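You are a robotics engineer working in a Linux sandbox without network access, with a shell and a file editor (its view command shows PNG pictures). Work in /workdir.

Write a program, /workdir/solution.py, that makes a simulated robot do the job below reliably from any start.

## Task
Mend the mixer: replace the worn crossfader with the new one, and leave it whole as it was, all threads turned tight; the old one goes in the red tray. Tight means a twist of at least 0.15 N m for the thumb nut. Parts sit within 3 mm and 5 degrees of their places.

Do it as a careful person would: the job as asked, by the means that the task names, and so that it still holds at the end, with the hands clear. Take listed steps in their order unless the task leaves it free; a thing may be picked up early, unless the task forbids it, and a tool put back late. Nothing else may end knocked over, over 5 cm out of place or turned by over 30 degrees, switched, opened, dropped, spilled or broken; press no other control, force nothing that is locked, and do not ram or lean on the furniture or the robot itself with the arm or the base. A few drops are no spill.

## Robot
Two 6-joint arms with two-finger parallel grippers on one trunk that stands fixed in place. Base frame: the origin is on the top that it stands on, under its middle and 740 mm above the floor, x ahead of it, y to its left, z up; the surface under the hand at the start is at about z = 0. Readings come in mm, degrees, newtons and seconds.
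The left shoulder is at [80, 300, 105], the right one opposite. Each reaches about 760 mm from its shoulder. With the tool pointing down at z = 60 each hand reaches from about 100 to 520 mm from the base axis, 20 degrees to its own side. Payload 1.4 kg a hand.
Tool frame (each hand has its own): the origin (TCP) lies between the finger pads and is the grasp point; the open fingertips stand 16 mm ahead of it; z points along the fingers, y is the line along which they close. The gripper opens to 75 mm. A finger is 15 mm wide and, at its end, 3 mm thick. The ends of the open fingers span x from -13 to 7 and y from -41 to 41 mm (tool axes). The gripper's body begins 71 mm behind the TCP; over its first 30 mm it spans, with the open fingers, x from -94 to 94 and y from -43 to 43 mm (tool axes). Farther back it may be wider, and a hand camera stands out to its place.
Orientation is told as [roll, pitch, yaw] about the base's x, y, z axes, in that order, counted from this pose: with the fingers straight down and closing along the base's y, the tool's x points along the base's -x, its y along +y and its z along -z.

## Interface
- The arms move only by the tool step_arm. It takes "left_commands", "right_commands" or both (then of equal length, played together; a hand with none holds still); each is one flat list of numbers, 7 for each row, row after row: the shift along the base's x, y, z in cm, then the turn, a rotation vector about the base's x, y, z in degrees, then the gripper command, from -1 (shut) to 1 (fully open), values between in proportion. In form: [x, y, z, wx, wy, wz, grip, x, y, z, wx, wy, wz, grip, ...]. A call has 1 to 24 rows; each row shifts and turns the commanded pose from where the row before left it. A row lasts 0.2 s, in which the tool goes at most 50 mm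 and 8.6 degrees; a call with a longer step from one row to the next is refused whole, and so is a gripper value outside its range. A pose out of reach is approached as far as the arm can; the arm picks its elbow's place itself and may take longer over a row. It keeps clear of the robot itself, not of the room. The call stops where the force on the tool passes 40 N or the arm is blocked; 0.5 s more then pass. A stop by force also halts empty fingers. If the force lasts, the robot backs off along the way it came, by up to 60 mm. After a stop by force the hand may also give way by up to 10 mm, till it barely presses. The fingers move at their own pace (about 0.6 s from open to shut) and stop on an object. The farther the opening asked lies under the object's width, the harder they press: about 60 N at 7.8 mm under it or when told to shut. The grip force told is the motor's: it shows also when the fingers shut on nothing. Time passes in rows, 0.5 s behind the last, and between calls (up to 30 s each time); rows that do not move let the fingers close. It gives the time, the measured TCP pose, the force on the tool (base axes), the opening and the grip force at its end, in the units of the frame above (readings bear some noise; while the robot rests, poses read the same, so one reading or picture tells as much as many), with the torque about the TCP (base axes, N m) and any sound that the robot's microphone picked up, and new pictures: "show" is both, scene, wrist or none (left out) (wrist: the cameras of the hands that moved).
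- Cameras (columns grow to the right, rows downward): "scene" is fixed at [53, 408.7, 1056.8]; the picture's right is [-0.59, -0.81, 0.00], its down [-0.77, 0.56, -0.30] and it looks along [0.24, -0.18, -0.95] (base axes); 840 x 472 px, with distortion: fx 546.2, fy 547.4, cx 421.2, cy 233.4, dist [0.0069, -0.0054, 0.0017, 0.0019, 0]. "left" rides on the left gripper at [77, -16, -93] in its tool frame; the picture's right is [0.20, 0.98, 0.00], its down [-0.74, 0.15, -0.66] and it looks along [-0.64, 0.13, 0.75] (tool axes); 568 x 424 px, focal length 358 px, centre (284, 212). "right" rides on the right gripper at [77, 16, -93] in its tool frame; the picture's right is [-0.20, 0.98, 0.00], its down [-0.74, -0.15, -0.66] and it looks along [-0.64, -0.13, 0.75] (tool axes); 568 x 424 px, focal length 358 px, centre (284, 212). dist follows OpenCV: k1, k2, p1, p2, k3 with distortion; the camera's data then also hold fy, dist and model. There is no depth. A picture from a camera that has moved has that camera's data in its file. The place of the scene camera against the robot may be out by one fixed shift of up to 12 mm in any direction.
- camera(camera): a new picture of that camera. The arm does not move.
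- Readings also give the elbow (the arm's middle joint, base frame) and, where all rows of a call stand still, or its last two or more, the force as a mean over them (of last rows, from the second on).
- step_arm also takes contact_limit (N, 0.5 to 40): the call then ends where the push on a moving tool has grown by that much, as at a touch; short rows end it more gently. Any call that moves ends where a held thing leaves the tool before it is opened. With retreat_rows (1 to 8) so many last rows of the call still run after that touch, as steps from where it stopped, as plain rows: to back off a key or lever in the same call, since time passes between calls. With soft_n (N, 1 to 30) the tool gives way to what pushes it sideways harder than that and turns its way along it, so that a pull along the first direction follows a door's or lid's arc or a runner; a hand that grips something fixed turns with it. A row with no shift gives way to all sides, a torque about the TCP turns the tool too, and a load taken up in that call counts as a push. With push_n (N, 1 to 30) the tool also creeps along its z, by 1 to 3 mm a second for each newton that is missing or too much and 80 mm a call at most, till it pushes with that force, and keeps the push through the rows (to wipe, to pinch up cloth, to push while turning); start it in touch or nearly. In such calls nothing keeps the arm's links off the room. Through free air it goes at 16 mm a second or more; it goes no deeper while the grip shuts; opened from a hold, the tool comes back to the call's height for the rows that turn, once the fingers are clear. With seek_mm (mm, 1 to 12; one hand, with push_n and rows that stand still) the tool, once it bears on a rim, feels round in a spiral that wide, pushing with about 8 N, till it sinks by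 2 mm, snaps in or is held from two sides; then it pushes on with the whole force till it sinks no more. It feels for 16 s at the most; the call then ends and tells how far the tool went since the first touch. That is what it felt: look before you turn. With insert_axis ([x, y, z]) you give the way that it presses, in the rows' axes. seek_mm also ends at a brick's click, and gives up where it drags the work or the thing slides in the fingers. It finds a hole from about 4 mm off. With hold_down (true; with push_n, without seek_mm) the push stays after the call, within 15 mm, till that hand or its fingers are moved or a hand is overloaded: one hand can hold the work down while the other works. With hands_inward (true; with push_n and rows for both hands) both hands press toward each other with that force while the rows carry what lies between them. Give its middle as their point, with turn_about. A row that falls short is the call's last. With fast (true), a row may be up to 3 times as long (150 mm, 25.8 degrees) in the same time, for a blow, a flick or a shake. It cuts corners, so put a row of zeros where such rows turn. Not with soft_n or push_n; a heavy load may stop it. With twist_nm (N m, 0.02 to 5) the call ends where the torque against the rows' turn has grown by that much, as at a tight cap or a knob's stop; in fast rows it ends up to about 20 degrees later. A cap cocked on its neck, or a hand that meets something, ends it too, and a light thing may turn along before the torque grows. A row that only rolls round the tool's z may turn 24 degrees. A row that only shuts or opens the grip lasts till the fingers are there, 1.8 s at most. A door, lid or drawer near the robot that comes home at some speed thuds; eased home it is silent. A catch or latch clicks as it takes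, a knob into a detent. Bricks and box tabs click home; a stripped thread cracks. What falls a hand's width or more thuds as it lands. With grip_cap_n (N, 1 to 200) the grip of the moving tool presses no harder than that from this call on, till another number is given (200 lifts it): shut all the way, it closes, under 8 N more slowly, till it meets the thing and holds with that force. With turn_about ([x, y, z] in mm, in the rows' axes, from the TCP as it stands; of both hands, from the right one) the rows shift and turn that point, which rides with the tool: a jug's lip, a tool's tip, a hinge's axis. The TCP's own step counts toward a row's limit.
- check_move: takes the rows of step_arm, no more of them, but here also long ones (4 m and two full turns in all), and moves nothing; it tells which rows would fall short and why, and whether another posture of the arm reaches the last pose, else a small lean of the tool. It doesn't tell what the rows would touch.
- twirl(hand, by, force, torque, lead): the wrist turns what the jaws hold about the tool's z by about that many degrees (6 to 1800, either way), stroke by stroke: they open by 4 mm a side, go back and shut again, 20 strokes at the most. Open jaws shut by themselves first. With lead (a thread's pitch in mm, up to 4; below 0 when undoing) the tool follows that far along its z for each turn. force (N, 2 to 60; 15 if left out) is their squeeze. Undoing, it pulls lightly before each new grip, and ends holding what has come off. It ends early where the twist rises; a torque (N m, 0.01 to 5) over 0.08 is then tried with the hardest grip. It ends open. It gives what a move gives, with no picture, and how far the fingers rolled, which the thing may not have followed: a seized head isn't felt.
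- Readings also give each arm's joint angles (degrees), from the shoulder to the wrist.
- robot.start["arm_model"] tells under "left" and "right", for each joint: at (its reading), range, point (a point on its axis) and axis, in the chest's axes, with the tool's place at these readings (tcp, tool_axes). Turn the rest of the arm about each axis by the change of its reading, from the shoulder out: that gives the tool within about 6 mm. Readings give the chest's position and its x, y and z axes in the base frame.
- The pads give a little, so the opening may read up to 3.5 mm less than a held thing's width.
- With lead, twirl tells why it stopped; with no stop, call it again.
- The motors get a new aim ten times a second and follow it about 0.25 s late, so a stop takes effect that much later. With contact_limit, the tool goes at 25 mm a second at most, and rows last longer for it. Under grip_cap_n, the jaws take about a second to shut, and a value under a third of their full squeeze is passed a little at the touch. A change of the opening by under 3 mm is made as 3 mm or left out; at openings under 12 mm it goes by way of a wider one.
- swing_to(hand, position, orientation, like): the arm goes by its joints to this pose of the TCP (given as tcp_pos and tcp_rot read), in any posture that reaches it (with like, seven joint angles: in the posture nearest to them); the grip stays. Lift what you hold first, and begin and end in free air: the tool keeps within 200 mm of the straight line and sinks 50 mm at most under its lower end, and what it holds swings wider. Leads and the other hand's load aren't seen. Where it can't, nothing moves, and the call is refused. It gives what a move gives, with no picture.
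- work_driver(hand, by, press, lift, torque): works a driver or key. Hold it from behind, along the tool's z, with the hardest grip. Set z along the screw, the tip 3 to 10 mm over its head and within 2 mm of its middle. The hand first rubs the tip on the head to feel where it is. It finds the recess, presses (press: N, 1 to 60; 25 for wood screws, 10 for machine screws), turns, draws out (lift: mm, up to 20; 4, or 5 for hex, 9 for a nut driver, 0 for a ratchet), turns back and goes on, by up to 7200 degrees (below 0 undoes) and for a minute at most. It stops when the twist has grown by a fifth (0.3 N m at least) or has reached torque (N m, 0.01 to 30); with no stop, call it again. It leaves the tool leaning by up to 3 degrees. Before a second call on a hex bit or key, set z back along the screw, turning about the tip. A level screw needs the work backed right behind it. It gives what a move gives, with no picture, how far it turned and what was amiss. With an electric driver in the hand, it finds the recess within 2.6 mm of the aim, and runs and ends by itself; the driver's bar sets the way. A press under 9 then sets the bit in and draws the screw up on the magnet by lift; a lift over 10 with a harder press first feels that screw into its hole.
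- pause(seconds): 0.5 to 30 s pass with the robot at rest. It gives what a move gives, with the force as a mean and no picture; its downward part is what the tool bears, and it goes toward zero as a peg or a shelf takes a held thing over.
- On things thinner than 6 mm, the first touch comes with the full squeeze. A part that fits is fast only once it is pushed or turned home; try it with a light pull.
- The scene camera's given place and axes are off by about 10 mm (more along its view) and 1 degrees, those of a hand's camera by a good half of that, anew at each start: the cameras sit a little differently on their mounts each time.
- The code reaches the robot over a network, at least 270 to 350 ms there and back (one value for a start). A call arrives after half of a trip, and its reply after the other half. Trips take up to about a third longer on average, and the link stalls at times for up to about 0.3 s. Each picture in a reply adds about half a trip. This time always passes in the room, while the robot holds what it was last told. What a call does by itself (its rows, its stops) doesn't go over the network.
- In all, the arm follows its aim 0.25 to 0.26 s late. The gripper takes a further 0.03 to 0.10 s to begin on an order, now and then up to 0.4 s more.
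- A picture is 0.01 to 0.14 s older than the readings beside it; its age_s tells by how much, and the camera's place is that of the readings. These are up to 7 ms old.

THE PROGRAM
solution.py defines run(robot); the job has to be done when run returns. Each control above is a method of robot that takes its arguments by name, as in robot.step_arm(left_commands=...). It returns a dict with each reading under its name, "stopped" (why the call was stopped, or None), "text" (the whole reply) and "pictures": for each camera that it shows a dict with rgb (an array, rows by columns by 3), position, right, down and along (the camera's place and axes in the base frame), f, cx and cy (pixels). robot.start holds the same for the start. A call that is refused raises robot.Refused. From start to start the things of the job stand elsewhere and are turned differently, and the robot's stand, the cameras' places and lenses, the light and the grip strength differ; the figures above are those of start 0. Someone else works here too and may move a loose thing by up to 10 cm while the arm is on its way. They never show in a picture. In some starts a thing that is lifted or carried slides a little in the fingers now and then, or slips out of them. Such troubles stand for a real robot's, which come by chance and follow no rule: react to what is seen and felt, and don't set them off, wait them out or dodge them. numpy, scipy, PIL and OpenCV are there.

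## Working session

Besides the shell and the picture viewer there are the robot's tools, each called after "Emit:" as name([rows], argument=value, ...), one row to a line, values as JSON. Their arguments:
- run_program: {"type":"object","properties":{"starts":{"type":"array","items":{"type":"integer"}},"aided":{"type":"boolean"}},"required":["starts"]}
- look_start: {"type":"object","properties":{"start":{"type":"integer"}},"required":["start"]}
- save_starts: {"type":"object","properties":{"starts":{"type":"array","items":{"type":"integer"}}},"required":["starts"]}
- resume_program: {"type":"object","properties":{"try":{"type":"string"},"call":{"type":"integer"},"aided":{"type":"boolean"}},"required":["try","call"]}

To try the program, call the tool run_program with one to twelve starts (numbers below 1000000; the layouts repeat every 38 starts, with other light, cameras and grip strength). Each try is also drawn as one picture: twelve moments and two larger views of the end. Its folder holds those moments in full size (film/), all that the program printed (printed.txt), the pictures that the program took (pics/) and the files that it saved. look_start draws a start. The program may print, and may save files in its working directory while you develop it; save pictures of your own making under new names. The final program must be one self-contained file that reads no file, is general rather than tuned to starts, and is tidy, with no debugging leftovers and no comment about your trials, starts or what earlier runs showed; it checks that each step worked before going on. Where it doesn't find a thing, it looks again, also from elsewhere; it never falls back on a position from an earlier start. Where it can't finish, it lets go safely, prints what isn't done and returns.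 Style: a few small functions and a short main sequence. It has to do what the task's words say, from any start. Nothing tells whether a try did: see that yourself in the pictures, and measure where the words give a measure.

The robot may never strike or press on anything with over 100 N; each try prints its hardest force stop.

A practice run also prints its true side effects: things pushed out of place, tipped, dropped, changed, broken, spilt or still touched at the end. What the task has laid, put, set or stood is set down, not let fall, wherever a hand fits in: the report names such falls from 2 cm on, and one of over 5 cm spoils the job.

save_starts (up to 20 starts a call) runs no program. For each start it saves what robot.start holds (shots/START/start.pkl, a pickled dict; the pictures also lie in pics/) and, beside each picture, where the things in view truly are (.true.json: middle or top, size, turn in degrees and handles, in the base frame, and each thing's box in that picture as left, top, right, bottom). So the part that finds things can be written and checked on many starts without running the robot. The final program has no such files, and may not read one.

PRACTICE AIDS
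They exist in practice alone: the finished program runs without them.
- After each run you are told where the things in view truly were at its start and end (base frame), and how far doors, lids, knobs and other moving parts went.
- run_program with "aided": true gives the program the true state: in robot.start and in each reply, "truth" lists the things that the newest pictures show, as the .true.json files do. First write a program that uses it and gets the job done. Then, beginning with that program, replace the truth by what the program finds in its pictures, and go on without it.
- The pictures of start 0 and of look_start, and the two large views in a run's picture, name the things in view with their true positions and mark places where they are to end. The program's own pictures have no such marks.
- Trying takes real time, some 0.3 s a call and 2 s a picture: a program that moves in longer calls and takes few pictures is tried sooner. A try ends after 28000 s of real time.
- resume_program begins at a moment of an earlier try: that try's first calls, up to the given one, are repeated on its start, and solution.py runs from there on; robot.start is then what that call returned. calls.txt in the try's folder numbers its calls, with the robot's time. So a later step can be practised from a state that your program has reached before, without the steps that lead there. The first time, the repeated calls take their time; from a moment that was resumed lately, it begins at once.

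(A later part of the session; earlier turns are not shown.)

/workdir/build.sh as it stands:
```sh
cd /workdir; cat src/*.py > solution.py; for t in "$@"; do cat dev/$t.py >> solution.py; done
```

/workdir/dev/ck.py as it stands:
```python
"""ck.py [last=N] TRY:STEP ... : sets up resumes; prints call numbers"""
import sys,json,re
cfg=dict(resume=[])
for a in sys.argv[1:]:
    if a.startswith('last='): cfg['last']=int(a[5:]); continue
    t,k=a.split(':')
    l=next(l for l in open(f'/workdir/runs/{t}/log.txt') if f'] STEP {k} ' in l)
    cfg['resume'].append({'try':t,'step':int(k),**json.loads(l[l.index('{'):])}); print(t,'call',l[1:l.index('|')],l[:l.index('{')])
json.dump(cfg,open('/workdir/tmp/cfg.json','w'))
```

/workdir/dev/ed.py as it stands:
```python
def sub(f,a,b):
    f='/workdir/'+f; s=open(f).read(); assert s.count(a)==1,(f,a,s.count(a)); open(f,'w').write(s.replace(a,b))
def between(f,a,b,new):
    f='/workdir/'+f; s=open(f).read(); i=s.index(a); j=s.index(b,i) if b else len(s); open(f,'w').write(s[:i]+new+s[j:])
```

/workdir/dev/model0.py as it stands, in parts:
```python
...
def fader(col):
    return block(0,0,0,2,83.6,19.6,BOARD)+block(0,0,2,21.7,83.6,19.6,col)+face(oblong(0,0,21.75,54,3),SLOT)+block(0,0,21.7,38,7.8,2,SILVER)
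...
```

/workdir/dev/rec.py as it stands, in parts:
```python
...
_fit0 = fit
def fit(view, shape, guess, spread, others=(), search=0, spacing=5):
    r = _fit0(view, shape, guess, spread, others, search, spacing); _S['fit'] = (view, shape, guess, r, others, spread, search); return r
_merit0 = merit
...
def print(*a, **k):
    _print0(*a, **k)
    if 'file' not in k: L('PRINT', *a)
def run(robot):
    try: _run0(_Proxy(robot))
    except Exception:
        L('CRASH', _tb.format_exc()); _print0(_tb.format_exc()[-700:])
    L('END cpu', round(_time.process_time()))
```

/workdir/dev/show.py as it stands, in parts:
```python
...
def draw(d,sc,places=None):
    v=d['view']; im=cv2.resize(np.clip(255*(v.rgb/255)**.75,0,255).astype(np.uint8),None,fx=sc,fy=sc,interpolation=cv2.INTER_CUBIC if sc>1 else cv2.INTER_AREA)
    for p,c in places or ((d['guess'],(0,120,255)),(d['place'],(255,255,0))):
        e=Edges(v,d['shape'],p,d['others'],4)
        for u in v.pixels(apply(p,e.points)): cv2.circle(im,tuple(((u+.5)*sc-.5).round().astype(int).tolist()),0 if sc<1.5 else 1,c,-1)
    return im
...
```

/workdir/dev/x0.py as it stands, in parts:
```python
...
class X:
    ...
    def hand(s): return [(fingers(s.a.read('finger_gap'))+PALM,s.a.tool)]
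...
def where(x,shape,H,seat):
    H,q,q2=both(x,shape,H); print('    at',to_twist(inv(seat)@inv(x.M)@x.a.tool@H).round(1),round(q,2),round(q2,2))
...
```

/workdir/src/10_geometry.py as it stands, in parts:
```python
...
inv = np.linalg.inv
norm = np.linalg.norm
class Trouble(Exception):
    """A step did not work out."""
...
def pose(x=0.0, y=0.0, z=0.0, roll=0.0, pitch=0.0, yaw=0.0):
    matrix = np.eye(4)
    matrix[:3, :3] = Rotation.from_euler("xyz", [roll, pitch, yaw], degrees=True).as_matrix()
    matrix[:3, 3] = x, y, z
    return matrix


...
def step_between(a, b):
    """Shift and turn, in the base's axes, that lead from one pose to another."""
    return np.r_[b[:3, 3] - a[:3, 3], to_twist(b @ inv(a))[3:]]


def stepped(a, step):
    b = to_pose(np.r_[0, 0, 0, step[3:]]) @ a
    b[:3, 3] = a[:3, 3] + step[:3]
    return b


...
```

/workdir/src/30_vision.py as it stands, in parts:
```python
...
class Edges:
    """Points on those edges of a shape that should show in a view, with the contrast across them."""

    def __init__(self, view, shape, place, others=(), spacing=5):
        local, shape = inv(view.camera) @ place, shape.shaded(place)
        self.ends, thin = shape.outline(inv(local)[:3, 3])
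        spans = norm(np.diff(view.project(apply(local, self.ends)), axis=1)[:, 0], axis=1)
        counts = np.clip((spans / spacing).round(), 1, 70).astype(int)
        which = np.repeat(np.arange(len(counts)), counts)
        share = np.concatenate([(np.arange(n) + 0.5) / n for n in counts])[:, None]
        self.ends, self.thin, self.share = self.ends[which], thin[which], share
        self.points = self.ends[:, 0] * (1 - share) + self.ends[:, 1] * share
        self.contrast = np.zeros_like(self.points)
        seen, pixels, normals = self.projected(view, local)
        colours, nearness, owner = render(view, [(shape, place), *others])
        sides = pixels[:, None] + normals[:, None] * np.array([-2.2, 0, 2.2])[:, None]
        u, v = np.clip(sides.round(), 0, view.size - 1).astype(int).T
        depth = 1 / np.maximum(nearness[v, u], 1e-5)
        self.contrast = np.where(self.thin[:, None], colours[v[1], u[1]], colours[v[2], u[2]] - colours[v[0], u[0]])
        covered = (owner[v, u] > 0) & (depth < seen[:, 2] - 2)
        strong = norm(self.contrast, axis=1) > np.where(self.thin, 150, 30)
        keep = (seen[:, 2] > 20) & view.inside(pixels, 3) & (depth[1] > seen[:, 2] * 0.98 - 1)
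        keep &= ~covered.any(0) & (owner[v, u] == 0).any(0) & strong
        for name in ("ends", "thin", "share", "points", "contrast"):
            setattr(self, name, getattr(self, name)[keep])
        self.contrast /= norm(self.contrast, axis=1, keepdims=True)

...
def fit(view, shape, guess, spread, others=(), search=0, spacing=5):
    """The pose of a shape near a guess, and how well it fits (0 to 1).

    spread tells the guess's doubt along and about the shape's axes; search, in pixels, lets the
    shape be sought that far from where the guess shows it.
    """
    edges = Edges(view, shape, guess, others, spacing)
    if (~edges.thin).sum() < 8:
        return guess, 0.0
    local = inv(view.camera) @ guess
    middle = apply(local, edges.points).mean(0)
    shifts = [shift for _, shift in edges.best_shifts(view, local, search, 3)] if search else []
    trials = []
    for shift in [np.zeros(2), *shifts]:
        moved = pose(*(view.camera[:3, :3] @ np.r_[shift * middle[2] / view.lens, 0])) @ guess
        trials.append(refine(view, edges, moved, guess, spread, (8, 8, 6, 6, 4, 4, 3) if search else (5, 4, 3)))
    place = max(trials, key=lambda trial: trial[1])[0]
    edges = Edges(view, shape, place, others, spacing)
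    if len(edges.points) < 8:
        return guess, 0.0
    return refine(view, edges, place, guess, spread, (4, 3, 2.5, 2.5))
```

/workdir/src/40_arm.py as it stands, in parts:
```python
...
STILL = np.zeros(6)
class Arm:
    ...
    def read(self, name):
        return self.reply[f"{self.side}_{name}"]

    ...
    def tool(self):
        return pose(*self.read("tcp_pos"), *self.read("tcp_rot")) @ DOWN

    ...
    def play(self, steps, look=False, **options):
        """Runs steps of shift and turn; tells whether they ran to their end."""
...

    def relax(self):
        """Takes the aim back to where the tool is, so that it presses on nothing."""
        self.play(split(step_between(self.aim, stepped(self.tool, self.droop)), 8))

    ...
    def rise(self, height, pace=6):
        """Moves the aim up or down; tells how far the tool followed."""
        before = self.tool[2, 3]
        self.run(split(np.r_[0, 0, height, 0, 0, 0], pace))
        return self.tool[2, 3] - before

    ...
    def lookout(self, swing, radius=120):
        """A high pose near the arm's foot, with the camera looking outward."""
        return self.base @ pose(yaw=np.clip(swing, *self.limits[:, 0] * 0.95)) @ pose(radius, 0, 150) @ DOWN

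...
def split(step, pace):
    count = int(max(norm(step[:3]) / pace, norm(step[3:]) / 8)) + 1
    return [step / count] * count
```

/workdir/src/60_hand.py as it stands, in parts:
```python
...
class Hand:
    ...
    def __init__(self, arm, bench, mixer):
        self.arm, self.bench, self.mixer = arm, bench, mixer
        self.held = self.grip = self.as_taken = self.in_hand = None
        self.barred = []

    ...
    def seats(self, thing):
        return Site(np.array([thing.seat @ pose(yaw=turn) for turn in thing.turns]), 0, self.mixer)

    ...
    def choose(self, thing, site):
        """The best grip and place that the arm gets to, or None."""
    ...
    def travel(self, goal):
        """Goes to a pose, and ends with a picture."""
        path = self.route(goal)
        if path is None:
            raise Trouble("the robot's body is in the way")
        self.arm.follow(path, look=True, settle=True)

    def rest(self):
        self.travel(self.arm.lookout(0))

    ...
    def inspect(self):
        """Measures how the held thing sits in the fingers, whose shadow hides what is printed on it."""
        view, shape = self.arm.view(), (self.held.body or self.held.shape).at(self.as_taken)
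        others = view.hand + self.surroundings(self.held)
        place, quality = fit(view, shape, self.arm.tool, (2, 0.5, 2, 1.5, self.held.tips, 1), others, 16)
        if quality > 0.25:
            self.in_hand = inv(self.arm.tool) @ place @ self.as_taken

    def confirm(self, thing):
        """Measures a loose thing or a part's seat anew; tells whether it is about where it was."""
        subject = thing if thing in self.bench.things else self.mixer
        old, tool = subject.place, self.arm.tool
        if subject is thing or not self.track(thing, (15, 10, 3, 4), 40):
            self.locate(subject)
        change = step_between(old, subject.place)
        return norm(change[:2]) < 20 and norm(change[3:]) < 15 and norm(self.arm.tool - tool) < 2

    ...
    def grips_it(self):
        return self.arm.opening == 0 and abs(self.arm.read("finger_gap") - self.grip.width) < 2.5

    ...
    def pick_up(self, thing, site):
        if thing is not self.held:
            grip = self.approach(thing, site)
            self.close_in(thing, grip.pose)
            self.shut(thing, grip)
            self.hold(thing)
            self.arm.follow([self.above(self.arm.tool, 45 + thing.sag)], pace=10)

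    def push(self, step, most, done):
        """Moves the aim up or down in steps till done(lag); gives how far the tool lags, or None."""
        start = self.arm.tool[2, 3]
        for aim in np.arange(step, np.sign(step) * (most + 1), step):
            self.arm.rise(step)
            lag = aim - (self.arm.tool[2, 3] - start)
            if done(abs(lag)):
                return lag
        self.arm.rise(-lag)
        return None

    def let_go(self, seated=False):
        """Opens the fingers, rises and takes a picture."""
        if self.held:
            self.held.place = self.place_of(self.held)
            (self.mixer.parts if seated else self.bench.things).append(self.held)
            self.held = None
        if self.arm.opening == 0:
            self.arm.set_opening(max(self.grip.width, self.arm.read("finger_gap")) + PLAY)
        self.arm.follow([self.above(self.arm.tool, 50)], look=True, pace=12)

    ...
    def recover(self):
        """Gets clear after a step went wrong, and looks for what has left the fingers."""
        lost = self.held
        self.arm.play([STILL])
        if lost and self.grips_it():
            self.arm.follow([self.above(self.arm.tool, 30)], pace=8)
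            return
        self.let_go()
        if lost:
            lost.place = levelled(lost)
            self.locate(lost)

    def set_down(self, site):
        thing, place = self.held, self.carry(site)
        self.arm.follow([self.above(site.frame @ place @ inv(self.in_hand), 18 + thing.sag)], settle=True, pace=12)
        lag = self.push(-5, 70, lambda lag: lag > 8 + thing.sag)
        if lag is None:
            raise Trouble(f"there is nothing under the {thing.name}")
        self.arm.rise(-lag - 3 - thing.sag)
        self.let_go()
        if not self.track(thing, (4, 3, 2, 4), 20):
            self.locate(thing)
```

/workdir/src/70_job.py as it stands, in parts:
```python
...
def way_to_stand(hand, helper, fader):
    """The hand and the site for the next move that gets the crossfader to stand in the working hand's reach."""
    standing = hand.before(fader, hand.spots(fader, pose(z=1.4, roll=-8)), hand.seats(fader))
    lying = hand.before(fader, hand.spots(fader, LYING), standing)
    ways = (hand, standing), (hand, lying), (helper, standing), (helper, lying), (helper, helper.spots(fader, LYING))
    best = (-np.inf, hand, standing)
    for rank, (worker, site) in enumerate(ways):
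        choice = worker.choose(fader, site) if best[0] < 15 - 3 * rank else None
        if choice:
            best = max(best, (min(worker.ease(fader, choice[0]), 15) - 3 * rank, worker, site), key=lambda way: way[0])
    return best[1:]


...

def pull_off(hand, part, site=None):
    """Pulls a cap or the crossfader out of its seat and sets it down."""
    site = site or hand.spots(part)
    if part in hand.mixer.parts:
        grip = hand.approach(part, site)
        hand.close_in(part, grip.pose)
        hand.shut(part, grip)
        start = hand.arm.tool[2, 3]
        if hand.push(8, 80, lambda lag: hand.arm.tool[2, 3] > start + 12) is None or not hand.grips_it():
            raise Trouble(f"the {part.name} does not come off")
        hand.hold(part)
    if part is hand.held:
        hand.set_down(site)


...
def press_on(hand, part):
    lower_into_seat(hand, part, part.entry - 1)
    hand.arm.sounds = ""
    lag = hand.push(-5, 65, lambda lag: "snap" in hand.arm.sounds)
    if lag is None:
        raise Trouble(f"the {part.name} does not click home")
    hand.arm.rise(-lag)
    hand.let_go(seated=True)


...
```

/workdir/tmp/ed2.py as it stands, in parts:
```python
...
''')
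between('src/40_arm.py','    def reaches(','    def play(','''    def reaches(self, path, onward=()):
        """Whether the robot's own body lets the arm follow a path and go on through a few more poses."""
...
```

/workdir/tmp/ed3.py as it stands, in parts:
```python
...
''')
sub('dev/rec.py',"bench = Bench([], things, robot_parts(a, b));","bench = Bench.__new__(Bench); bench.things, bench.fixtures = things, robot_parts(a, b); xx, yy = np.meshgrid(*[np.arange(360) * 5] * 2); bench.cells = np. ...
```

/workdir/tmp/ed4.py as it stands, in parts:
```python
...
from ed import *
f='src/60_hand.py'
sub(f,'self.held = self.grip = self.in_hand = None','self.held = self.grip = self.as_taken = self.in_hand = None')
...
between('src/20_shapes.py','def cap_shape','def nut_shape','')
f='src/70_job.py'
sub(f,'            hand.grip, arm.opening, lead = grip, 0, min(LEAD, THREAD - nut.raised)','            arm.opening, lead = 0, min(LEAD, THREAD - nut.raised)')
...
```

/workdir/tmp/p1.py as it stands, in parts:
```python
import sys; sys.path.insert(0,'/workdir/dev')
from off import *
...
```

View /workdir/tmp/o.png

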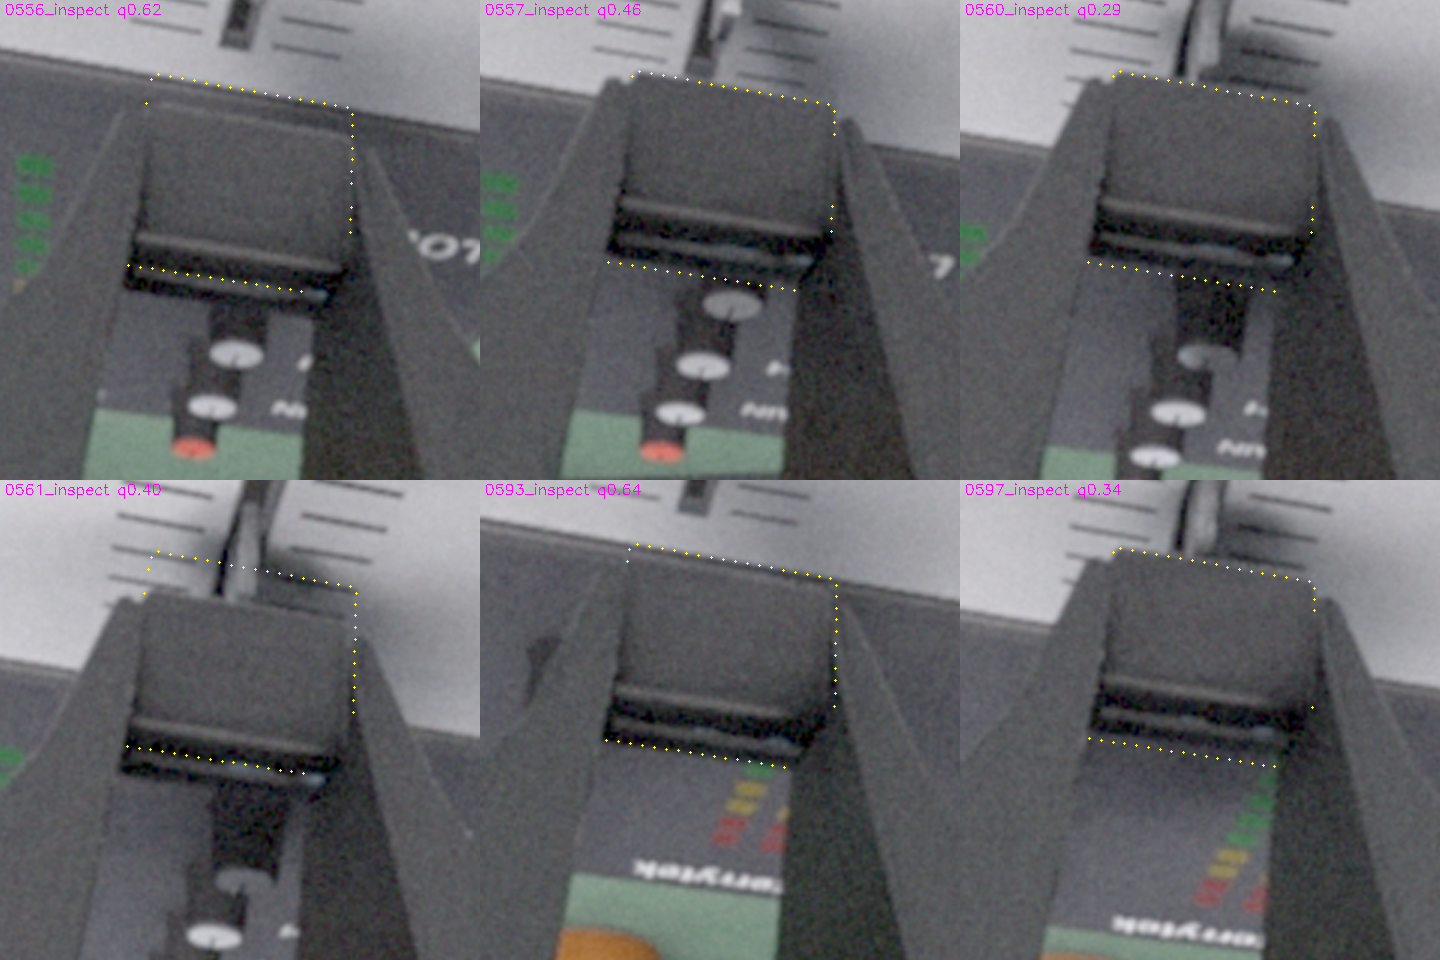

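```bash
cd /workdir && grep -n "spacing" src/*.py dev/*.py | cut -c1-150; cat > tmp/ed5.py <<'EOF'
import sys; sys.path.insert(0,'/workdir/dev')
from ed import *
f='src/30_vision.py'
sub(f,'def __init__(self, view, shape, place, others=(), spacing=5):','def __init__(self, view, shape, place, others, faint):')
sub(f,'(spans / spacing).round()','(spans / 5).round()')
sub(f,'np.where(self.thin, 150, 30)','np.where(self.thin, 150, faint)')
sub(f,'search=0, spacing=5):','search=0, faint=30):')
sub(f,'''shape be sought that far from where the guess shows it.''','''shape be sought that far from where the guess shows it; edges of less contrast than faint are left out.''')
sub(f,'Edges(view, shape, guess, others, spacing)','Edges(view, shape, guess, others, faint)')
sub(f,'Edges(view, shape, place, others, spacing)','Edges(view, shape, place, others, faint)')
s=open('dev/rec.py').read().replace('spacing=5','faint=30').replace('search, spacing','search, faint'); open('dev/rec.py','w').write(s)
sub('dev/show.py',"d['others'],4)","d['others'],30)")
f='src/60_hand.py'
between(f,'        place, quality = fit(view, shape, self.arm.tool, (2','    def confirm(','''        for search, least in ((0, 0.4), (30, 0.5)):
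            place, quality = fit(view, shape, self.arm.tool, (2, 0.5, 2, 1.5, self.held.tips, 1), others, search, 100)
            if quality > least:
                self.in_hand = inv(self.arm.tool) @ place @ self.as_taken
                return

''')
between(f,'    def push(self','    def let_go(','''    def push(self, step, most, done):
        """Moves the aim up or down in steps, with the hand kept straight, till done(lag); tells if so."""
        arm, start = self.arm, self.arm.tool
        for aim in np.arange(step, np.sign(step) * (most + 1), step):
            arm.run([np.r_[0, 0, step, np.clip(0.8 * step_between(arm.tool, start)[3:], -1, 1)]])
            if done(abs(aim - (arm.tool[2, 3] - start[2, 3]))):
                return True
        return False

''')
sub(f,'''        lag = self.push(-5, 70, lambda lag: lag > 8 + thing.sag)
        if lag is None:
            raise Trouble(f"there is nothing under the {thing.name}")
        self.arm.rise(-lag - 3 - thing.sag)
''','''        if not self.push(-5, 70, lambda lag: lag > 8 + thing.sag):
            raise Trouble(f"there is nothing under the {thing.name}")
        self.arm.relax(3 + thing.sag)
''')
sub(f,"        self.arm.play([STILL])\n        if lost","        self.arm.relax()\n        if lost")
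sub('src/40_arm.py','''    def relax(self):
        """Takes the aim back to where the tool is, so that it presses on nothing."""
        self.play(split(step_between(self.aim, stepped(self.tool, self.droop)), 8))''','''    def relax(self, lower=0):
        """Takes the aim back to where the tool is, or a little lower, so that it hardly presses."""
        self.play(split(step_between(self.aim, pose(z=-lower) @ stepped(self.tool, self.droop)), 8))''')
f='src/70_job.py'
sub(f,"if hand.push(8, 80, lambda lag: hand.arm.tool[2, 3] > start + 12) is None or not hand.grips_it():","if not (hand.push(8, 88, lambda lag: hand.arm.tool[2, 3] > start + 12) and hand.grips_it()):")
sub(f,'''    lag = hand.push(-5, 65, lambda lag: "snap" in hand.arm.sounds)
    if lag is None:
        raise Trouble(f"the {part.name} does not click home")
    hand.arm.rise(-lag)
''','''    if not hand.push(-5, 80, lambda lag: "snap" in hand.arm.sounds):
        raise Trouble(f"the {part.name} does not click home")
    hand.arm.relax()
''')
f='src/80_main.py'
EOF
python3 tmp/ed5.py; sh build.sh rec; python3 dev/ck.py; python3 tmp/p1.py 0 19 21 31 37 | cut -c1-150
```

```text
src/30_vision.py:120:    def __init__(self, view, shape, place, others=(), spacing=5):
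src/30_vision.py:124:        counts = np.clip((spans / spacing).round(), 1, 70).astype(int)
src/30_vision.py:206:def fit(view, shape, guess, spread, others=(), search=0, spacing=5):
src/30_vision.py:212:    edges = Edges(view, shape, guess, others, spacing)
src/30_vision.py:223:    edges = Edges(view, shape, place, others, spacing)
dev/rec.py:38:def fit(view, shape, guess, spread, others=(), search=0, spacing=5):
dev/rec.py:39:    r = _fit0(view, shape, guess, spread, others, search, spacing); _S['fit'] = (view, shape, guess, r, others, spread, search); return 
== 0 left
   up left new w 21.4 lean 20 | r207 s-11 roll37 sl31 -> r486 s23 roll-22 sl39 [508. 472.] 0.7s
   up left new w 7.8 lean 37 | r465 s26 roll-93 sl25 -> r308 s40 roll-5 sl28 [300. 500.] 0.6s
   park left cap w 23.4 lean 10 | r401 s-35 roll32 sl22 -> r177 s-26 roll60 sl32 [220. 220.] 1.6s
   park right cap w 23.4 lean 10 | r366 s-44 roll23 sl26 -> r221 s10 roll-33 sl41 [280. 340.] 0.7s
   park red cap w 13.5 lean 10 | r324 s-33 roll34 sl28 -> r172 s-55 roll-80 sl31 [160. 160.] 1.7s
   park left nut w 23.4 lean 10 | r369 s-22 roll-41 sl24 -> r206 s28 roll-88 sl30 [240. 400.] 2.4s
   park right nut w 23.4 lean 0 | r272 s-47 roll-74 sl22 -> r388 s35 roll-94 sl24 [380. 520.] 4.7s
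   park face plate w 11.6 lean 0 | r321 s-52 roll15 sl19 -> r424 s-75 roll-84 sl24 [140. -20.] 0.3s
   scrap worn crossfader w 19.1 lean 0 | r326 s-34 roll-49 sl24 -> r343 s11 roll56 sl30 [396. 368.] 0.3s
   fit new w 19.1 lean 10 | r313 s39 roll-93 sl25 -> r325 s-34 roll-53 sl31 [332. 119.] 0.4s
   fit face plate w 11.6 lean 0 | r424 s-75 roll-84 sl24 -> r321 s-52 roll15 sl19 [343.  89.] 0.3s
   fit left nut w 23.4 lean 10 | r204 s29 roll-43 sl38 -> r369 s-22 roll-41 sl24 [406. 163.] 1.1s
   fit right nut w 23.4 lean 0 | r388 s35 roll-94 sl24 -> r272 s-47 roll-74 sl22 [247. 102.] 1.0s
   fit left cap w 23.4 lean 10 | r177 s-26 roll60 sl32 -> r401 s-35 roll32 sl22 [390.  67.] 0.3s
   fit right cap w 23.4 lean 10 | r221 s10 roll-33 sl41 -> r366 s-44 roll23 sl26 [323.  42.] 0.3s
   fit red cap w 13.5 lean 10 | r172 s-55 roll-80 sl31 -> r324 s-33 roll34 sl28 [332. 119.] 0.3s
== 19 left
   up right new w 7.8 lean 37 | r181 s91 roll-76 sl20 -> r240 s139 roll104 sl13 [-120. -140.] 0.4s
   park left cap w 23.4 lean 0 | r313 s-44 roll39 sl19 -> r261 s-4 roll-17 sl36 [320. 280.] 0.6s
   park right cap w 13.5 lean 0 | r268 s-56 roll-50 sl22 -> r373 s-16 roll40 sl27 [420. 200.] 1.0s
   park red cap w 13.5 lean 0 | r239 s-39 roll42 sl22 -> r340 s-3 roll-16 sl30 [400. 280.] 0.6s
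   park left nut w 23.4 lean 10 | r298 s-27 roll-27 sl30 -> r417 s0 roll0 sl34 [480. 300.] 9.1s
   park right nut w 23.4 lean 10 | r170 s-53 roll-76 sl18 -> r183 s-12 roll-94 sl24 [240. 260.] 5.7s
   park face plate w 11.6 lean 0 | r216 s-65 roll19 sl23 -> r337 s-149 roll-67 sl31 [-140.  160.] 0.3s
   scrap worn crossfader w 19.1 lean 20 | r235 s-40 roll-43 sl40 -> r505 s-29 roll20 sl33 [504.  48.] 0.3s
   fit new w 19.1 lean 10 | r475 s-113 roll89 sl17 -> r241 s-39 roll-31 sl21 [245. 149.] 0.3s
   fit face plate w 11.6 lean 0 | r337 s-149 roll-67 sl31 -> r216 s-65 roll19 sl23 [246. 117.] 0.3s
   fit left nut w 23.4 lean 10 | r417 s0 roll0 sl34 -> r298 s-27 roll-27 sl30 [330. 167.] 0.7s
   fit right nut w 23.4 lean 10 | r183 s-12 roll-94 sl24 -> r170 s-53 roll-76 sl18 [160. 161.] 0.9s
   fit left cap w 23.4 lean 0 | r261 s-4 roll-17 sl36 -> r313 s-44 roll39 sl19 [284.  81.] 0.2s
   fit right cap w 13.5 lean 0 | r373 s-16 roll40 sl27 -> r268 s-56 roll-50 sl22 [212.  79.] 0.2s
   fit red cap w 13.5 lean 0 | r340 s-3 roll-16 sl30 -> r239 s-39 roll42 sl22 [245. 149.] 0.2s
== 21 left
   up left new w 21.4 lean 0 | r320 s-62 roll-69 sl34 -> r260 s-81 roll8 sl36 [89. 60.] 0.4s
   up left new w 7.8 lean 37 | r250 s-74 roll-43 sl21 -> r382 s-69 roll6 sl42 [200. -60.] 0.5s
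   park left cap w 23.4 lean 0 | r241 s-3 roll29 sl22 -> r233 s-59 roll-12 sl37 [180. 100.] 0.8s
   park right cap w 13.5 lean 0 | r208 s-20 roll-61 sl21 -> r247 s-76 roll12 sl36 [120.  60.] 0.8s
   park red cap w 13.5 lean 0 | r164 s-0 roll30 sl20 -> r412 s-51 roll93 sl25 [320. -20.] 1.2s
   park left nut w 23.4 lean 0 | r218 s20 roll-26 sl22 -> r226 s45 roll0 sl37 [220. 460.] 7.0s
   park right nut w 23.4 lean 0 | r115 s-30 roll-27 sl16 -> r442 s5 roll-79 sl20 [500. 340.] 2.9s
   park face plate w 11.6 lean 0 | r259 s11 roll42 sl23 -> r377 s42 roll-3 sl25 [400. 480.] 0.5s
   scrap worn crossfader w 19.1 lean 30 | r159 s-2 roll-66 sl30 -> r550 s0 roll21 sl34 [617. 301.] 0.2s
   fit new w 19.1 lean 0 | r386 s-69 roll90 sl28 -> r164 s-0 roll-42 sl25 [224. 300.] 0.2s
   fit face plate w 11.6 lean 0 | r377 s42 roll-3 sl25 -> r259 s11 roll42 sl23 [249. 280.] 0.2s
   fit left nut w 23.4 lean 0 | r226 s45 roll0 sl37 -> r218 s20 roll-26 sl22 [264. 376.] 0.5s
   fit right nut w 23.4 lean 0 | r442 s5 roll-94 sl22 -> r115 s-30 roll-27 sl16 [160. 242.] 0.6s
   fit left cap w 23.4 lean 0 | r233 s-59 roll-12 sl37 -> r241 s-3 roll29 sl22 [300. 286.] 0.1s
   fit right cap w 13.5 lean 0 | r247 s-76 roll12 sl36 -> r208 s-20 roll-61 sl21 [256. 229.] 0.1s
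   fit red cap w 13.5 lean 0 | r412 s-51 roll93 sl25 -> r164 s-0 roll30 sl20 [224. 300.] 0.2s
== 31 left
   up right new w 21.4 lean 0 | r183 s105 roll-2 sl37 -> r179 s136 roll-90 sl23 [ -50. -166.] 0.3s
   up left new w 7.8 lean 37 | r469 s-108 roll84 sl25 -> r298 s-8 roll-8 sl26 [360. 260.] 0.5s
   park left cap w 23.4 lean 0 | r329 s-48 roll45 sl18 -> r388 s-12 roll-95 sl23 [440. 220.] 1.1s
   park right cap w 13.5 lean 0 | r278 s-57 roll-43 sl21 -> r221 s-5 roll33 sl37 [280. 280.] 2.5s
   park red cap w 13.5 lean 0 | r259 s-41 roll49 sl22 -> r381 s3 roll3 sl24 [440. 320.] 4.2s
   park left nut w 23.4 lean 10 | r326 s-31 roll-51 sl26 -> r439 s-5 roll9 sl31 [500. 260.] 7.4s
   park right nut w 23.4 lean 10 | r183 s-51 roll-80 sl20 -> r179 s-91 roll81 sl30 [ 60. 120.] 7.6s
   park face plate w 11.6 lean 0 | r220 s-64 roll28 sl23 -> r399 s-151 roll-70 sl26 [-200.  140.] 0.2s
   scrap worn crossfader w 19.1 lean 0 | r259 s-41 roll-29 sl27 -> r462 s-24 roll103 sl15 [482. 111.] 0.2s
   fit new w 19.1 lean 0 | r303 s-8 roll74 sl34 -> r259 s-41 roll-29 sl27 [255. 129.] 0.3s
   fit face plate w 11.6 lean 0 | r399 s-151 roll-70 sl26 -> r220 s-64 roll28 sl23 [250.  97.] 0.2s
   fit left nut w 23.4 lean 10 | r439 s-5 roll-5 sl31 -> r325 s-31 roll-36 sl28 [341. 132.] 0.6s
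   fit right nut w 23.4 lean 10 | r179 s-91 roll81 sl30 -> r183 s-51 roll-80 sl20 [173. 156.] 0.6s
   fit left cap w 23.4 lean 0 | r388 s-12 roll-95 sl23 -> r329 s-48 roll45 sl18 [281.  56.] 0.2s
   fit right cap w 13.5 lean 0 | r221 s-5 roll33 sl37 -> r278 s-57 roll-43 sl21 [210.  66.] 0.1s
   fit red cap w 13.5 lean 0 | r381 s3 roll3 sl24 -> r259 s-41 roll49 sl22 [255. 129.] 0.1s
== 37 right
   up right new w 7.8 lean 37 | r144 s128 roll-11 sl15 -> r226 s-39 roll-91 sl27 [ 240. -440.] 1.0s
   park left cap w 13.5 lean 0 | r370 s13 roll-108 sl10 -> r244 s55 roll-56 sl37 [ 200. -100.] 1.2s
   park right cap w 13.5 lean 0 | r346 s24 roll69 sl18 -> r379 s-18 roll95 sl23 [ 420. -420.] 1.3s
   park red cap w 23.4 lean 20 | r421 s23 roll-92 sl20 -> r269 s72 roll96 sl22 [140. -40.] 1.2s
   park left nut w 23.4 lean 30 | r462 s11 roll-58 sl28 -> r361 s77 roll-13 sl52 [140.  60.] 1.9s
   park right nut w 23.4 lean 20 | r418 s33 roll-50 sl28 -> r440 s-8 roll-38 sl42 [ 500. -360.] 1.3s
   park face plate w 11.6 lean 10 | r363 s34 roll-4 sl28 -> r428 s158 roll36 sl17 [-260.  -80.] 0.4s
   scrap worn crossfader w 19.1 lean 10 | r422 s22 roll72 sl19 -> r445 s-37 roll-14 sl28 [ 417. -571.] 0.2s
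   fit new w 19.1 lean 0 | r228 s-38 roll19 sl36 -> r422 s22 roll-100 sl18 [ 452. -143.] 0.2s
   fit face plate w 11.6 lean 10 | r428 s158 roll36 sl17 -> r363 s34 roll-4 sl28 [ 427. -163.] 0.2s
   fit left nut w 23.4 lean 30 | r361 s77 roll-13 sl52 -> r462 s11 roll-58 sl28 [ 516. -201.] 0.7s
   fit right nut w 23.4 lean 20 | r441 s-8 roll-53 sl37 -> r418 s33 roll-50 sl28 [412. -67.] 0.6s
   fit left cap w 13.5 lean 0 | r244 s55 roll-56 sl37 -> r370 s13 roll-108 sl10 [ 420. -214.] 0.2s
   fit right cap w 13.5 lean 0 | r379 s-18 roll95 sl23 -> r346 s24 roll69 sl18 [ 376. -157.] 0.2s
   fit red cap w 23.4 lean 20 | r269 s72 roll96 sl22 -> r421 s23 roll-92 sl20 [ 452. -143.] 0.2s
```

```bash
cd /workdir && cat > tmp/ed6.py <<'EOF'
import sys; sys.path.insert(0,'/workdir/dev')
from ed import *
f='src/70_job.py'
between(f,'    best = (-np.inf, hand, standing)','def pull_off','''    holders = [worker for worker in (hand, helper) if worker.held]
    best = (-np.inf, hand, standing)
    for rank, (worker, site) in enumerate(ways):
        choice = best[0] < 15 - 3 * rank and holders in ([], [worker]) and worker.choose(fader, site)
        if choice:
            ease = 15 if holders else min(worker.ease(fader, choice[0]), 15)
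            best = max(best, (ease - 3 * rank, worker, site), key=lambda way: way[0])
    return best[1:]


def stand_up(hand, fader, helper):
    """Stands the crossfader up by its lever, after moving it to where the hand has room for that."""
    for _ in range(8):
        if fader in hand.bench.things and fader.place[2, 2] > 0.9 and hand.choose(fader, hand.seats(fader)):
            return helper.rest()
        worker, site = way_to_stand(hand, helper, fader)
        (helper if worker is hand else hand).rest()
        try:
            worker.pick_up(fader, site)
            worker.set_down(site)
        except Trouble as trouble:
            print(f"Moving the {fader.name}: {trouble}.")
            worker.recover()
    raise Trouble(f"the {fader.name} does not stand")


''')
sub('src/60_hand.py','''        self.travel(self.arm.lookout(0))''','''        if norm(self.arm.tool - self.arm.lookout(0)) > 15:
            self.travel(self.arm.lookout(0))''')
EOF
python3 tmp/ed6.py; sh build.sh rec; python3 dev/ck.py
```

```text
(no output)
```

Emit:
run_program(starts=[0,1,12,24,31,37], aided=true)

```text
start 0: the program ran to its end; ended at 294 s after 100 calls; force stops 0; side effects: scratch cap0 is still touched; scratch cap0 does not stay where it was left; picture: runs/027_start0/film.png
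truly, at the start (base frame, mm): scratch mixer middle [370.0, 19.0, 38.0], turned -159.0 degrees; face plate middle [343.0, 90.0, 69.0], turned -159.0 degrees; thumb nut middle [407.0, 163.0, 69.0], turned -159.0 degrees; black fader cap middle [390.0, 68.0, 72.0], turned -159.0 degrees; thumb nut middle [247.0, 104.0, 69.0], turned -159.0 degrees; black fader cap middle [323.0, 42.0, 72.0], turned -159.0 degrees; red fader cap middle [332.0, 120.0, 72.0], turned -159.0 degrees; worn crossfader middle [332.0, 120.0, 54.0], turned -159.0 degrees; scrap tray top [396.0, 368.0, 4.0], turned -51.0 degrees; cable tie tub middle [460.0, -346.0, 56.0], turned -135.0 degrees; red tray middle [396.0, 368.0, 13.0], turned -51.0 degrees; jack packet middle [368.0, -424.0, 20.0], turned -128.0 degrees; contact cleaner tin middle [283.0, -509.0, 70.0], turned -135.0 degrees; leaflet middle [716.0, 250.0, 133.0], turned -120.0 degrees
truly, at the end (base frame, mm): scratch mixer middle [370.0, 19.0, 38.0], turned -159.0 degrees; face plate middle [343.0, 90.0, 69.0], turned -159.0 degrees; new crossfader middle [157.0, -47.0, 19.0], turned 14.0 degrees; thumb nut middle [407.0, 163.0, 69.0], turned -159.0 degrees; black fader cap middle [394.0, 65.0, 133.0], turned -160.0 degrees; thumb nut middle [247.0, 104.0, 69.0], turned -159.0 degrees; black fader cap middle [323.0, 42.0, 72.0], turned -159.0 degrees; red fader cap middle [332.0, 120.0, 72.0], turned -159.0 degrees; worn crossfader middle [332.0, 120.0, 54.0], turned -159.0 degrees; scrap tray top [396.0, 368.0, 4.0], turned -51.0 degrees; contact cleaner tin middle [283.0, -509.0, 70.0], turned -135.0 degrees; jack packet middle [368.0, -424.0, 20.0], turned -128.0 degrees; cable tie tub middle [460.0, -346.0, 56.0],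 turned -135.0 degrees; red tray middle [396.0, 368.0, 13.0], turned -51.0 degrees; leaflet middle [716.0, 250.0, 133.0], turned -120.0 degrees
Moving the new crossfader: the new crossfader is not where it was.
 915, in plan
    choice = self.choose(thing, site)
  File "solution.py", line 909, in choose
    ends = [self.site_of(thing)] * (thing is not self.held) + [Site(choice[1][None], 0, site.host)]
            ~~~~~~~~~~~~^^^^^^^
  File "solution.py", line 845, in site_of
    return Site(thing.seat[None], 0, self.mixer) if thing in self.mixer.parts else Site(levelled(thing)[None], 0, None)
                                                                                        ~~~~~~~~^^^^^^^
  File "solution.py", line 814, in levelled
    up = thing.place[:3, np.abs(thing.place[2, :3]).argmax()]
                                ~~~~~~~~~~~^^^^^^^
TypeError: 'NoneType' object is not subscriptable

start 1: the program ran to its end; ended at 280 s after 94 calls; force stops 0; side effects: scratch cap0 is still touched; picture: runs/027_start1/film.png
truly, at the start (base frame, mm): scratch mixer middle [295.0, 89.0, 38.0], turned -139.0 degrees; face plate middle [246.0, 145.0, 69.0], turned -139.0 degrees; new crossfader middle [125.0, -33.0, 10.0], turned -70.0 degrees; black fader cap middle [297.0, 141.0, 72.0], turned -139.0 degrees; thumb nut middle [151.0, 125.0, 69.0], turned -139.0 degrees; black fader cap middle [243.0, 94.0, 72.0], turned -139.0 degrees; red fader cap middle [225.0, 169.0, 72.0], turned -139.0 degrees; scrap tray top [395.0, 347.0, 4.0], turned 151.0 degrees; red tray middle [395.0, 347.0, 13.0], turned 151.0 degrees; cable tie tub middle [389.0, -346.0, 56.0], turned -135.0 degrees; jack packet middle [297.0, -424.0, 20.0], turned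 -128.0 degrees; leaflet middle [718.0, 267.0, 133.0], turned -156.0 degrees; contact cleaner tin middle [212.0, -509.0, 70.0], turned -135.0 degrees
truly, at the end (base frame, mm): scratch mixer middle [295.0, 89.0, 38.0], turned -139.0 degrees; face plate middle [246.0, 145.0, 69.0], turned -139.0 degrees; new crossfader middle [268.0, 373.0, 19.0], turned 60.0 degrees; thumb nut middle [279.0, 237.0, 69.0], turned -139.0 degrees; black fader cap middle [298.0, 140.0, 94.0], turned -139.0 degrees; thumb nut middle [151.0, 125.0, 69.0], turned -139.0 degrees; black fader cap middle [243.0, 94.0, 72.0], turned -139.0 degrees; red fader cap middle [225.0, 169.0, 72.0], turned -139.0 degrees; worn crossfader middle [225.0, 169.0, 54.0], turned -139.0 degrees; scrap tray top [395.0, 347.0, 4.0], turned 151.0 degrees; jack packet middle [297.0, -424.0, 20.0], turned -128.0 degrees; contact cleaner tin middle [212.0, -509.0, 70.0], turned -135.0 degrees; cable tie tub middle [389.0, -346.0, 56.0], turned -135.0 degrees; red tray middle [395.0, 347.0, 13.0], turned 151.0 degrees; leaflet middle [718.0, 267.0, 133.0], turned -156.0 degrees
 915, in plan
    choice = self.choose(thing, site)
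  File "solution.py", line 909, in choose
    ends = [self.site_of(thing)] * (thing is not self.held) + [Site(choice[1][None], 0, site.host)]
            ~~~~~~~~~~~~^^^^^^^
  File "solution.py", line 845, in site_of
    return Site(thing.seat[None], 0, self.mixer) if thing in self.mixer.parts else Site(levelled(thing)[None], 0, None)
                                                                                        ~~~~~~~~^^^^^^^
  File "solution.py", line 814, in levelled
    up = thing.place[:3, np.abs(thing.place[2, :3]).argmax()]
                                ~~~~~~~~~~~^^^^^^^
TypeError: 'NoneType' object is not subscriptable

start 12: the program ran to its end; ended at 251 s after 86 calls; force stops 0; side effects: scratch cap0 is still touched; picture: runs/027_start12/film.png
truly, at the start (base frame, mm): scratch mixer middle [341.0, 231.0, 38.0], turned -129.0 degrees; face plate middle [283.0, 278.0, 69.0], turned -129.0 degrees; thumb nut middle [300.0, 374.0, 69.0], turned -129.0 degrees; black fader cap middle [334.0, 283.0, 72.0], turned -129.0 degrees; thumb nut middle [193.0, 241.0, 69.0], turned -129.0 degrees; black fader cap middle [289.0, 227.0, 72.0], turned -129.0 degrees; red fader cap middle [258.0, 298.0, 72.0], turned -129.0 degrees; worn crossfader middle [258.0, 298.0, 54.0], turned -129.0 degrees; scrap tray top [518.0, 388.0, 4.0], turned -143.0 degrees; cable tie tub middle [460.0, -346.0, 56.0], turned -135.0 degrees; jack packet middle [368.0, -424.0, 20.0], turned -128.0 degrees; red tray middle [518.0, 388.0, 13.0], turned -143.0 degrees; contact cleaner tin middle [283.0, -509.0, 70.0], turned -135.0 degrees; leaflet middle [796.0, 317.0, 133.0], turned -153.0 degrees
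truly, at the end (base frame, mm): scratch mixer middle [341.0, 231.0, 38.0], turned -129.0 degrees; face plate middle [283.0, 278.0, 69.0], turned -129.0 degrees; new crossfader middle [387.0, 519.0, 19.0], turned 104.0 degrees; thumb nut middle [300.0, 374.0, 69.0], turned -129.0 degrees; black fader cap middle [334.0, 283.0, 94.0], turned -129.0 degrees; thumb nut middle [193.0, 241.0, 69.0], turned -129.0 degrees; black fader cap middle [289.0, 227.0, 72.0], turned -129.0 degrees; red fader cap middle [258.0, 298.0, 72.0], turned -129.0 degrees; worn crossfader middle [258.0, 298.0, 54.0], turned -129.0 degrees; scrap tray top [518.0, 388.0, 4.0], turned -143.0 degrees; red tray middle [518.0, 388.0, 13.0], turned -143.0 degrees; contact cleaner tin middle [283.0, -509.0, 70.0], turned -135.0 degrees; jack packet middle [368.0, -424.0, 20.0], turned -128.0 degrees; cable tie tub middle [460.0, -346.0, 56.0], turned -135.0 degrees
 915, in plan
    choice = self.choose(thing, site)
  File "solution.py", line 909, in choose
    ends = [self.site_of(thing)] * (thing is not self.held) + [Site(choice[1][None], 0, site.host)]
            ~~~~~~~~~~~~^^^^^^^
  File "solution.py", line 845, in site_of
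    return Site(thing.seat[None], 0, self.mixer) if thing in self.mixer.parts else Site(levelled(thing)[None], 0, None)
                                                                                        ~~~~~~~~^^^^^^^
  File "solution.py", line 814, in levelled
    up = thing.place[:3, np.abs(thing.place[2, :3]).argmax()]
                                ~~~~~~~~~~~^^^^^^^
TypeError: 'NoneType' object is not subscriptable

start 24: the program ran to its end; ended at 203 s after 68 calls; force stops 0; side effects: scratch cap0 is still touched; picture: runs/027_start24/film.png
truly, at the start (base frame, mm): scratch mixer middle [408.0, -188.0, 38.0], turned -38.0 degrees; face plate middle [363.0, -247.0, 69.0], turned -38.0 degrees; new crossfader middle [483.0, -421.0, 10.0], turned -36.0 degrees; thumb nut middle [267.0, -233.0, 69.0], turned -38.0 degrees; black fader cap middle [357.0, -196.0, 72.0], turned -38.0 degrees; thumb nut middle [401.0, -336.0, 69.0], turned -38.0 degrees; black fader cap middle [414.0, -240.0, 72.0], turned -38.0 degrees; red fader cap middle [343.0, -273.0, 72.0], turned -38.0 degrees; worn crossfader middle [343.0, -273.0, 54.0], turned -38.0 degrees; scrap tray top [243.0, 17.0, 4.0], turned -68.0 degrees; leaflet middle [466.0, 242.0, 133.0], turned -47.0 degrees; red tray middle [243.0, 17.0, 13.0], turned -68.0 degrees
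truly, at the end (base frame, mm): scratch mixer middle [408.0, -188.0, 38.0], turned -38.0 degrees; face plate middle [363.0, -247.0, 69.0], turned -38.0 degrees; new crossfader middle [154.0, -104.0, 19.0], turned 105.0 degrees; thumb nut middle [267.0, -233.0, 69.0], turned -38.0 degrees; black fader cap middle [359.0, -195.0, 96.0], turned -38.0 degrees; black fader cap middle [414.0, -240.0, 72.0], turned -38.0 degrees; red fader cap middle [343.0, -273.0, 72.0], turned -38.0 degrees; worn crossfader middle [343.0, -273.0, 54.0], turned -38.0 degrees; scrap tray top [243.0, 17.0, 4.0], turned -68.0 degrees; red tray middle [243.0, 17.0, 13.0], turned -68.0 degrees; leaflet middle [466.0, 242.0, 133.0], turned -47.0 degrees
 915, in plan
    choice = self.choose(thing, site)
  File "solution.py", line 909, in choose
    ends = [self.site_of(thing)] * (thing is not self.held) + [Site(choice[1][None], 0, site.host)]
            ~~~~~~~~~~~~^^^^^^^
  File "solution.py", line 845, in site_of
    return Site(thing.seat[None], 0, self.mixer) if thing in self.mixer.parts else Site(levelled(thing)[None], 0, None)
                                                                                        ~~~~~~~~^^^^^^^
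  File "solution.py", line 814, in levelled
    up = thing.place[:3, np.abs(thing.place[2, :3]).argmax()]
                                ~~~~~~~~~~~^^^^^^^
TypeError: 'NoneType' object is not subscriptable

start 31: the program ran to its end; ended at 117 s after 48 calls; force stops 0; side effects: none; picture: runs/027_start31/film.png
truly, at the start (base frame, mm): scratch mixer middle [240.0, 23.0, 38.0], turned 172.0 degrees; face plate middle [249.0, 97.0, 69.0], turned 172.0 degrees; new crossfader middle [25.0, -137.0, 10.0], turned 107.0 degrees; thumb nut middle [340.0, 133.0, 69.0], turned 172.0 degrees; black fader cap middle [280.0, 56.0, 72.0], turned 172.0 degrees; thumb nut middle [171.0, 155.0, 69.0], turned 172.0 degrees; black fader cap middle [209.0, 65.0, 72.0], turned 172.0 degrees; red fader cap middle [254.0, 129.0, 72.0], turned 172.0 degrees; scrap tray top [482.0, 111.0, 4.0], turned -162.0 degrees; red tray middle [482.0, 111.0, 13.0], turned -162.0 degrees; leaflet middle [611.0, -208.0, 133.0], turned 166.0 degrees
truly, at the end (base frame, mm): scratch mixer middle [240.0, 23.0, 38.0], turned 172.0 degrees; face plate middle [249.0, 97.0, 69.0], turned 172.0 degrees; new crossfader middle [25.0, -137.0, 10.0], turned 107.0 degrees; thumb nut middle [340.0, 133.0, 69.0], turned 172.0 degrees; black fader cap middle [280.0, 56.0, 72.0], turned 172.0 degrees; thumb nut middle [171.0, 155.0, 69.0], turned 172.0 degrees; black fader cap middle [209.0, 65.0, 72.0], turned 172.0 degrees; red fader cap middle [254.0, 129.0, 72.0], turned 172.0 degrees; scrap tray top [482.0, 111.0, 4.0], turned -162.0 degrees; cable tie tub middle [-70.0, -420.0, 56.0], turned 180.0 degrees
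Moving the new crossfader: a pose is out of reach.
stand_up new crossfader: a pose is out of reach; trying again
Not done: a pose is out of reach.
call last):
  File "solution.py", line 1496, in run
    try: _run0(_Proxy(robot))
         ~~~~~^^^^^^^^^^^^^^^
  File "solution.py", line 1399, in run
    withdraw(hand)
    ~~~~~~~~^^^^^^
  File "solution.py", line 1387, in withdraw
    hand.let_go()
    ~~~~~~~~~~~^^
  File "solution.py", line 1078, in let_go
    self.arm.follow([self.above(self.arm.tool, 50)], look=True, pace=12)
    ~~~~~~~~~~~~~~~^^^^^^^^^^^^^^^^^^^^^^^^^^^^^^^^^^^^^^^^^^^^^^^^^^^^^
  File "solution.py", line 523, in follow
    self.run(steps + [STILL] * look, look)
    ~~~~~~~~^^^^^^^^^^^^^^^^^^^^^^^^^^^^^^
  File "solution.py", line 511, in run
    raise Trouble(self.hitch)
<run_path>.Trouble: a pose is out of reach

start 37: the program ran to its end; ended at 238 s after 120 calls; force stops 0; side effects: scratch cap0 is still touched; picture: runs/027_start37/film.png
truly, at the start (base frame, mm): scratch mixer middle [368.0, -209.0, 38.0], turned 128.0 degrees; face plate middle [427.0, -163.0, 69.0], turned 128.0 degrees; new crossfader middle [-9.0, -195.0, 10.0], turned -117.0 degrees; thumb nut middle [516.0, -202.0, 69.0], turned 128.0 degrees; black fader cap middle [420.0, -214.0, 72.0], turned 128.0 degrees; thumb nut middle [412.0, -67.0, 69.0], turned 128.0 degrees; black fader cap middle [376.0, -157.0, 72.0], turned 128.0 degrees; red fader cap middle [452.0, -144.0, 72.0], turned 128.0 degrees; worn crossfader middle [452.0, -144.0, 54.0], turned 128.0 degrees; scrap tray top [417.0, -571.0, 4.0], turned 157.0 degrees; red tray middle [417.0, -571.0, 13.0], turned 157.0 degrees
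truly, at the end (base frame, mm): scratch mixer middle [368.0, -209.0, 38.0], turned 128.0 degrees; face plate middle [427.0, -163.0, 69.0], turned 128.0 degrees; new crossfader middle [247.0, -71.0, 19.0], turned 60.0 degrees; thumb nut middle [516.0, -202.0, 69.0], turned 128.0 degrees; black fader cap middle [424.0, -213.0, 113.0], turned 127.0 degrees; thumb nut middle [412.0, -67.0, 69.0], turned 128.0 degrees; black fader cap middle [376.0, -157.0, 72.0], turned 128.0 degrees; red fader cap middle [452.0, -144.0, 72.0], turned 128.0 degrees; worn crossfader middle [452.0, -144.0, 54.0], turned 128.0 degrees; red tray middle [417.0, -571.0, 13.0], turned 157.0 degrees
 915, in plan
    choice = self.choose(thing, site)
  File "solution.py", line 909, in choose
    ends = [self.site_of(thing)] * (thing is not self.held) + [Site(choice[1][None], 0, site.host)]
            ~~~~~~~~~~~~^^^^^^^
  File "solution.py", line 845, in site_of
    return Site(thing.seat[None], 0, self.mixer) if thing in self.mixer.parts else Site(levelled(thing)[None], 0, None)
                                                                                        ~~~~~~~~^^^^^^^
  File "solution.py", line 814, in levelled
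    up = thing.place[:3, np.abs(thing.place[2, :3]).argmax()]
                                ~~~~~~~~~~~^^^^^^^
TypeError: 'NoneType' object is not subscriptable
```

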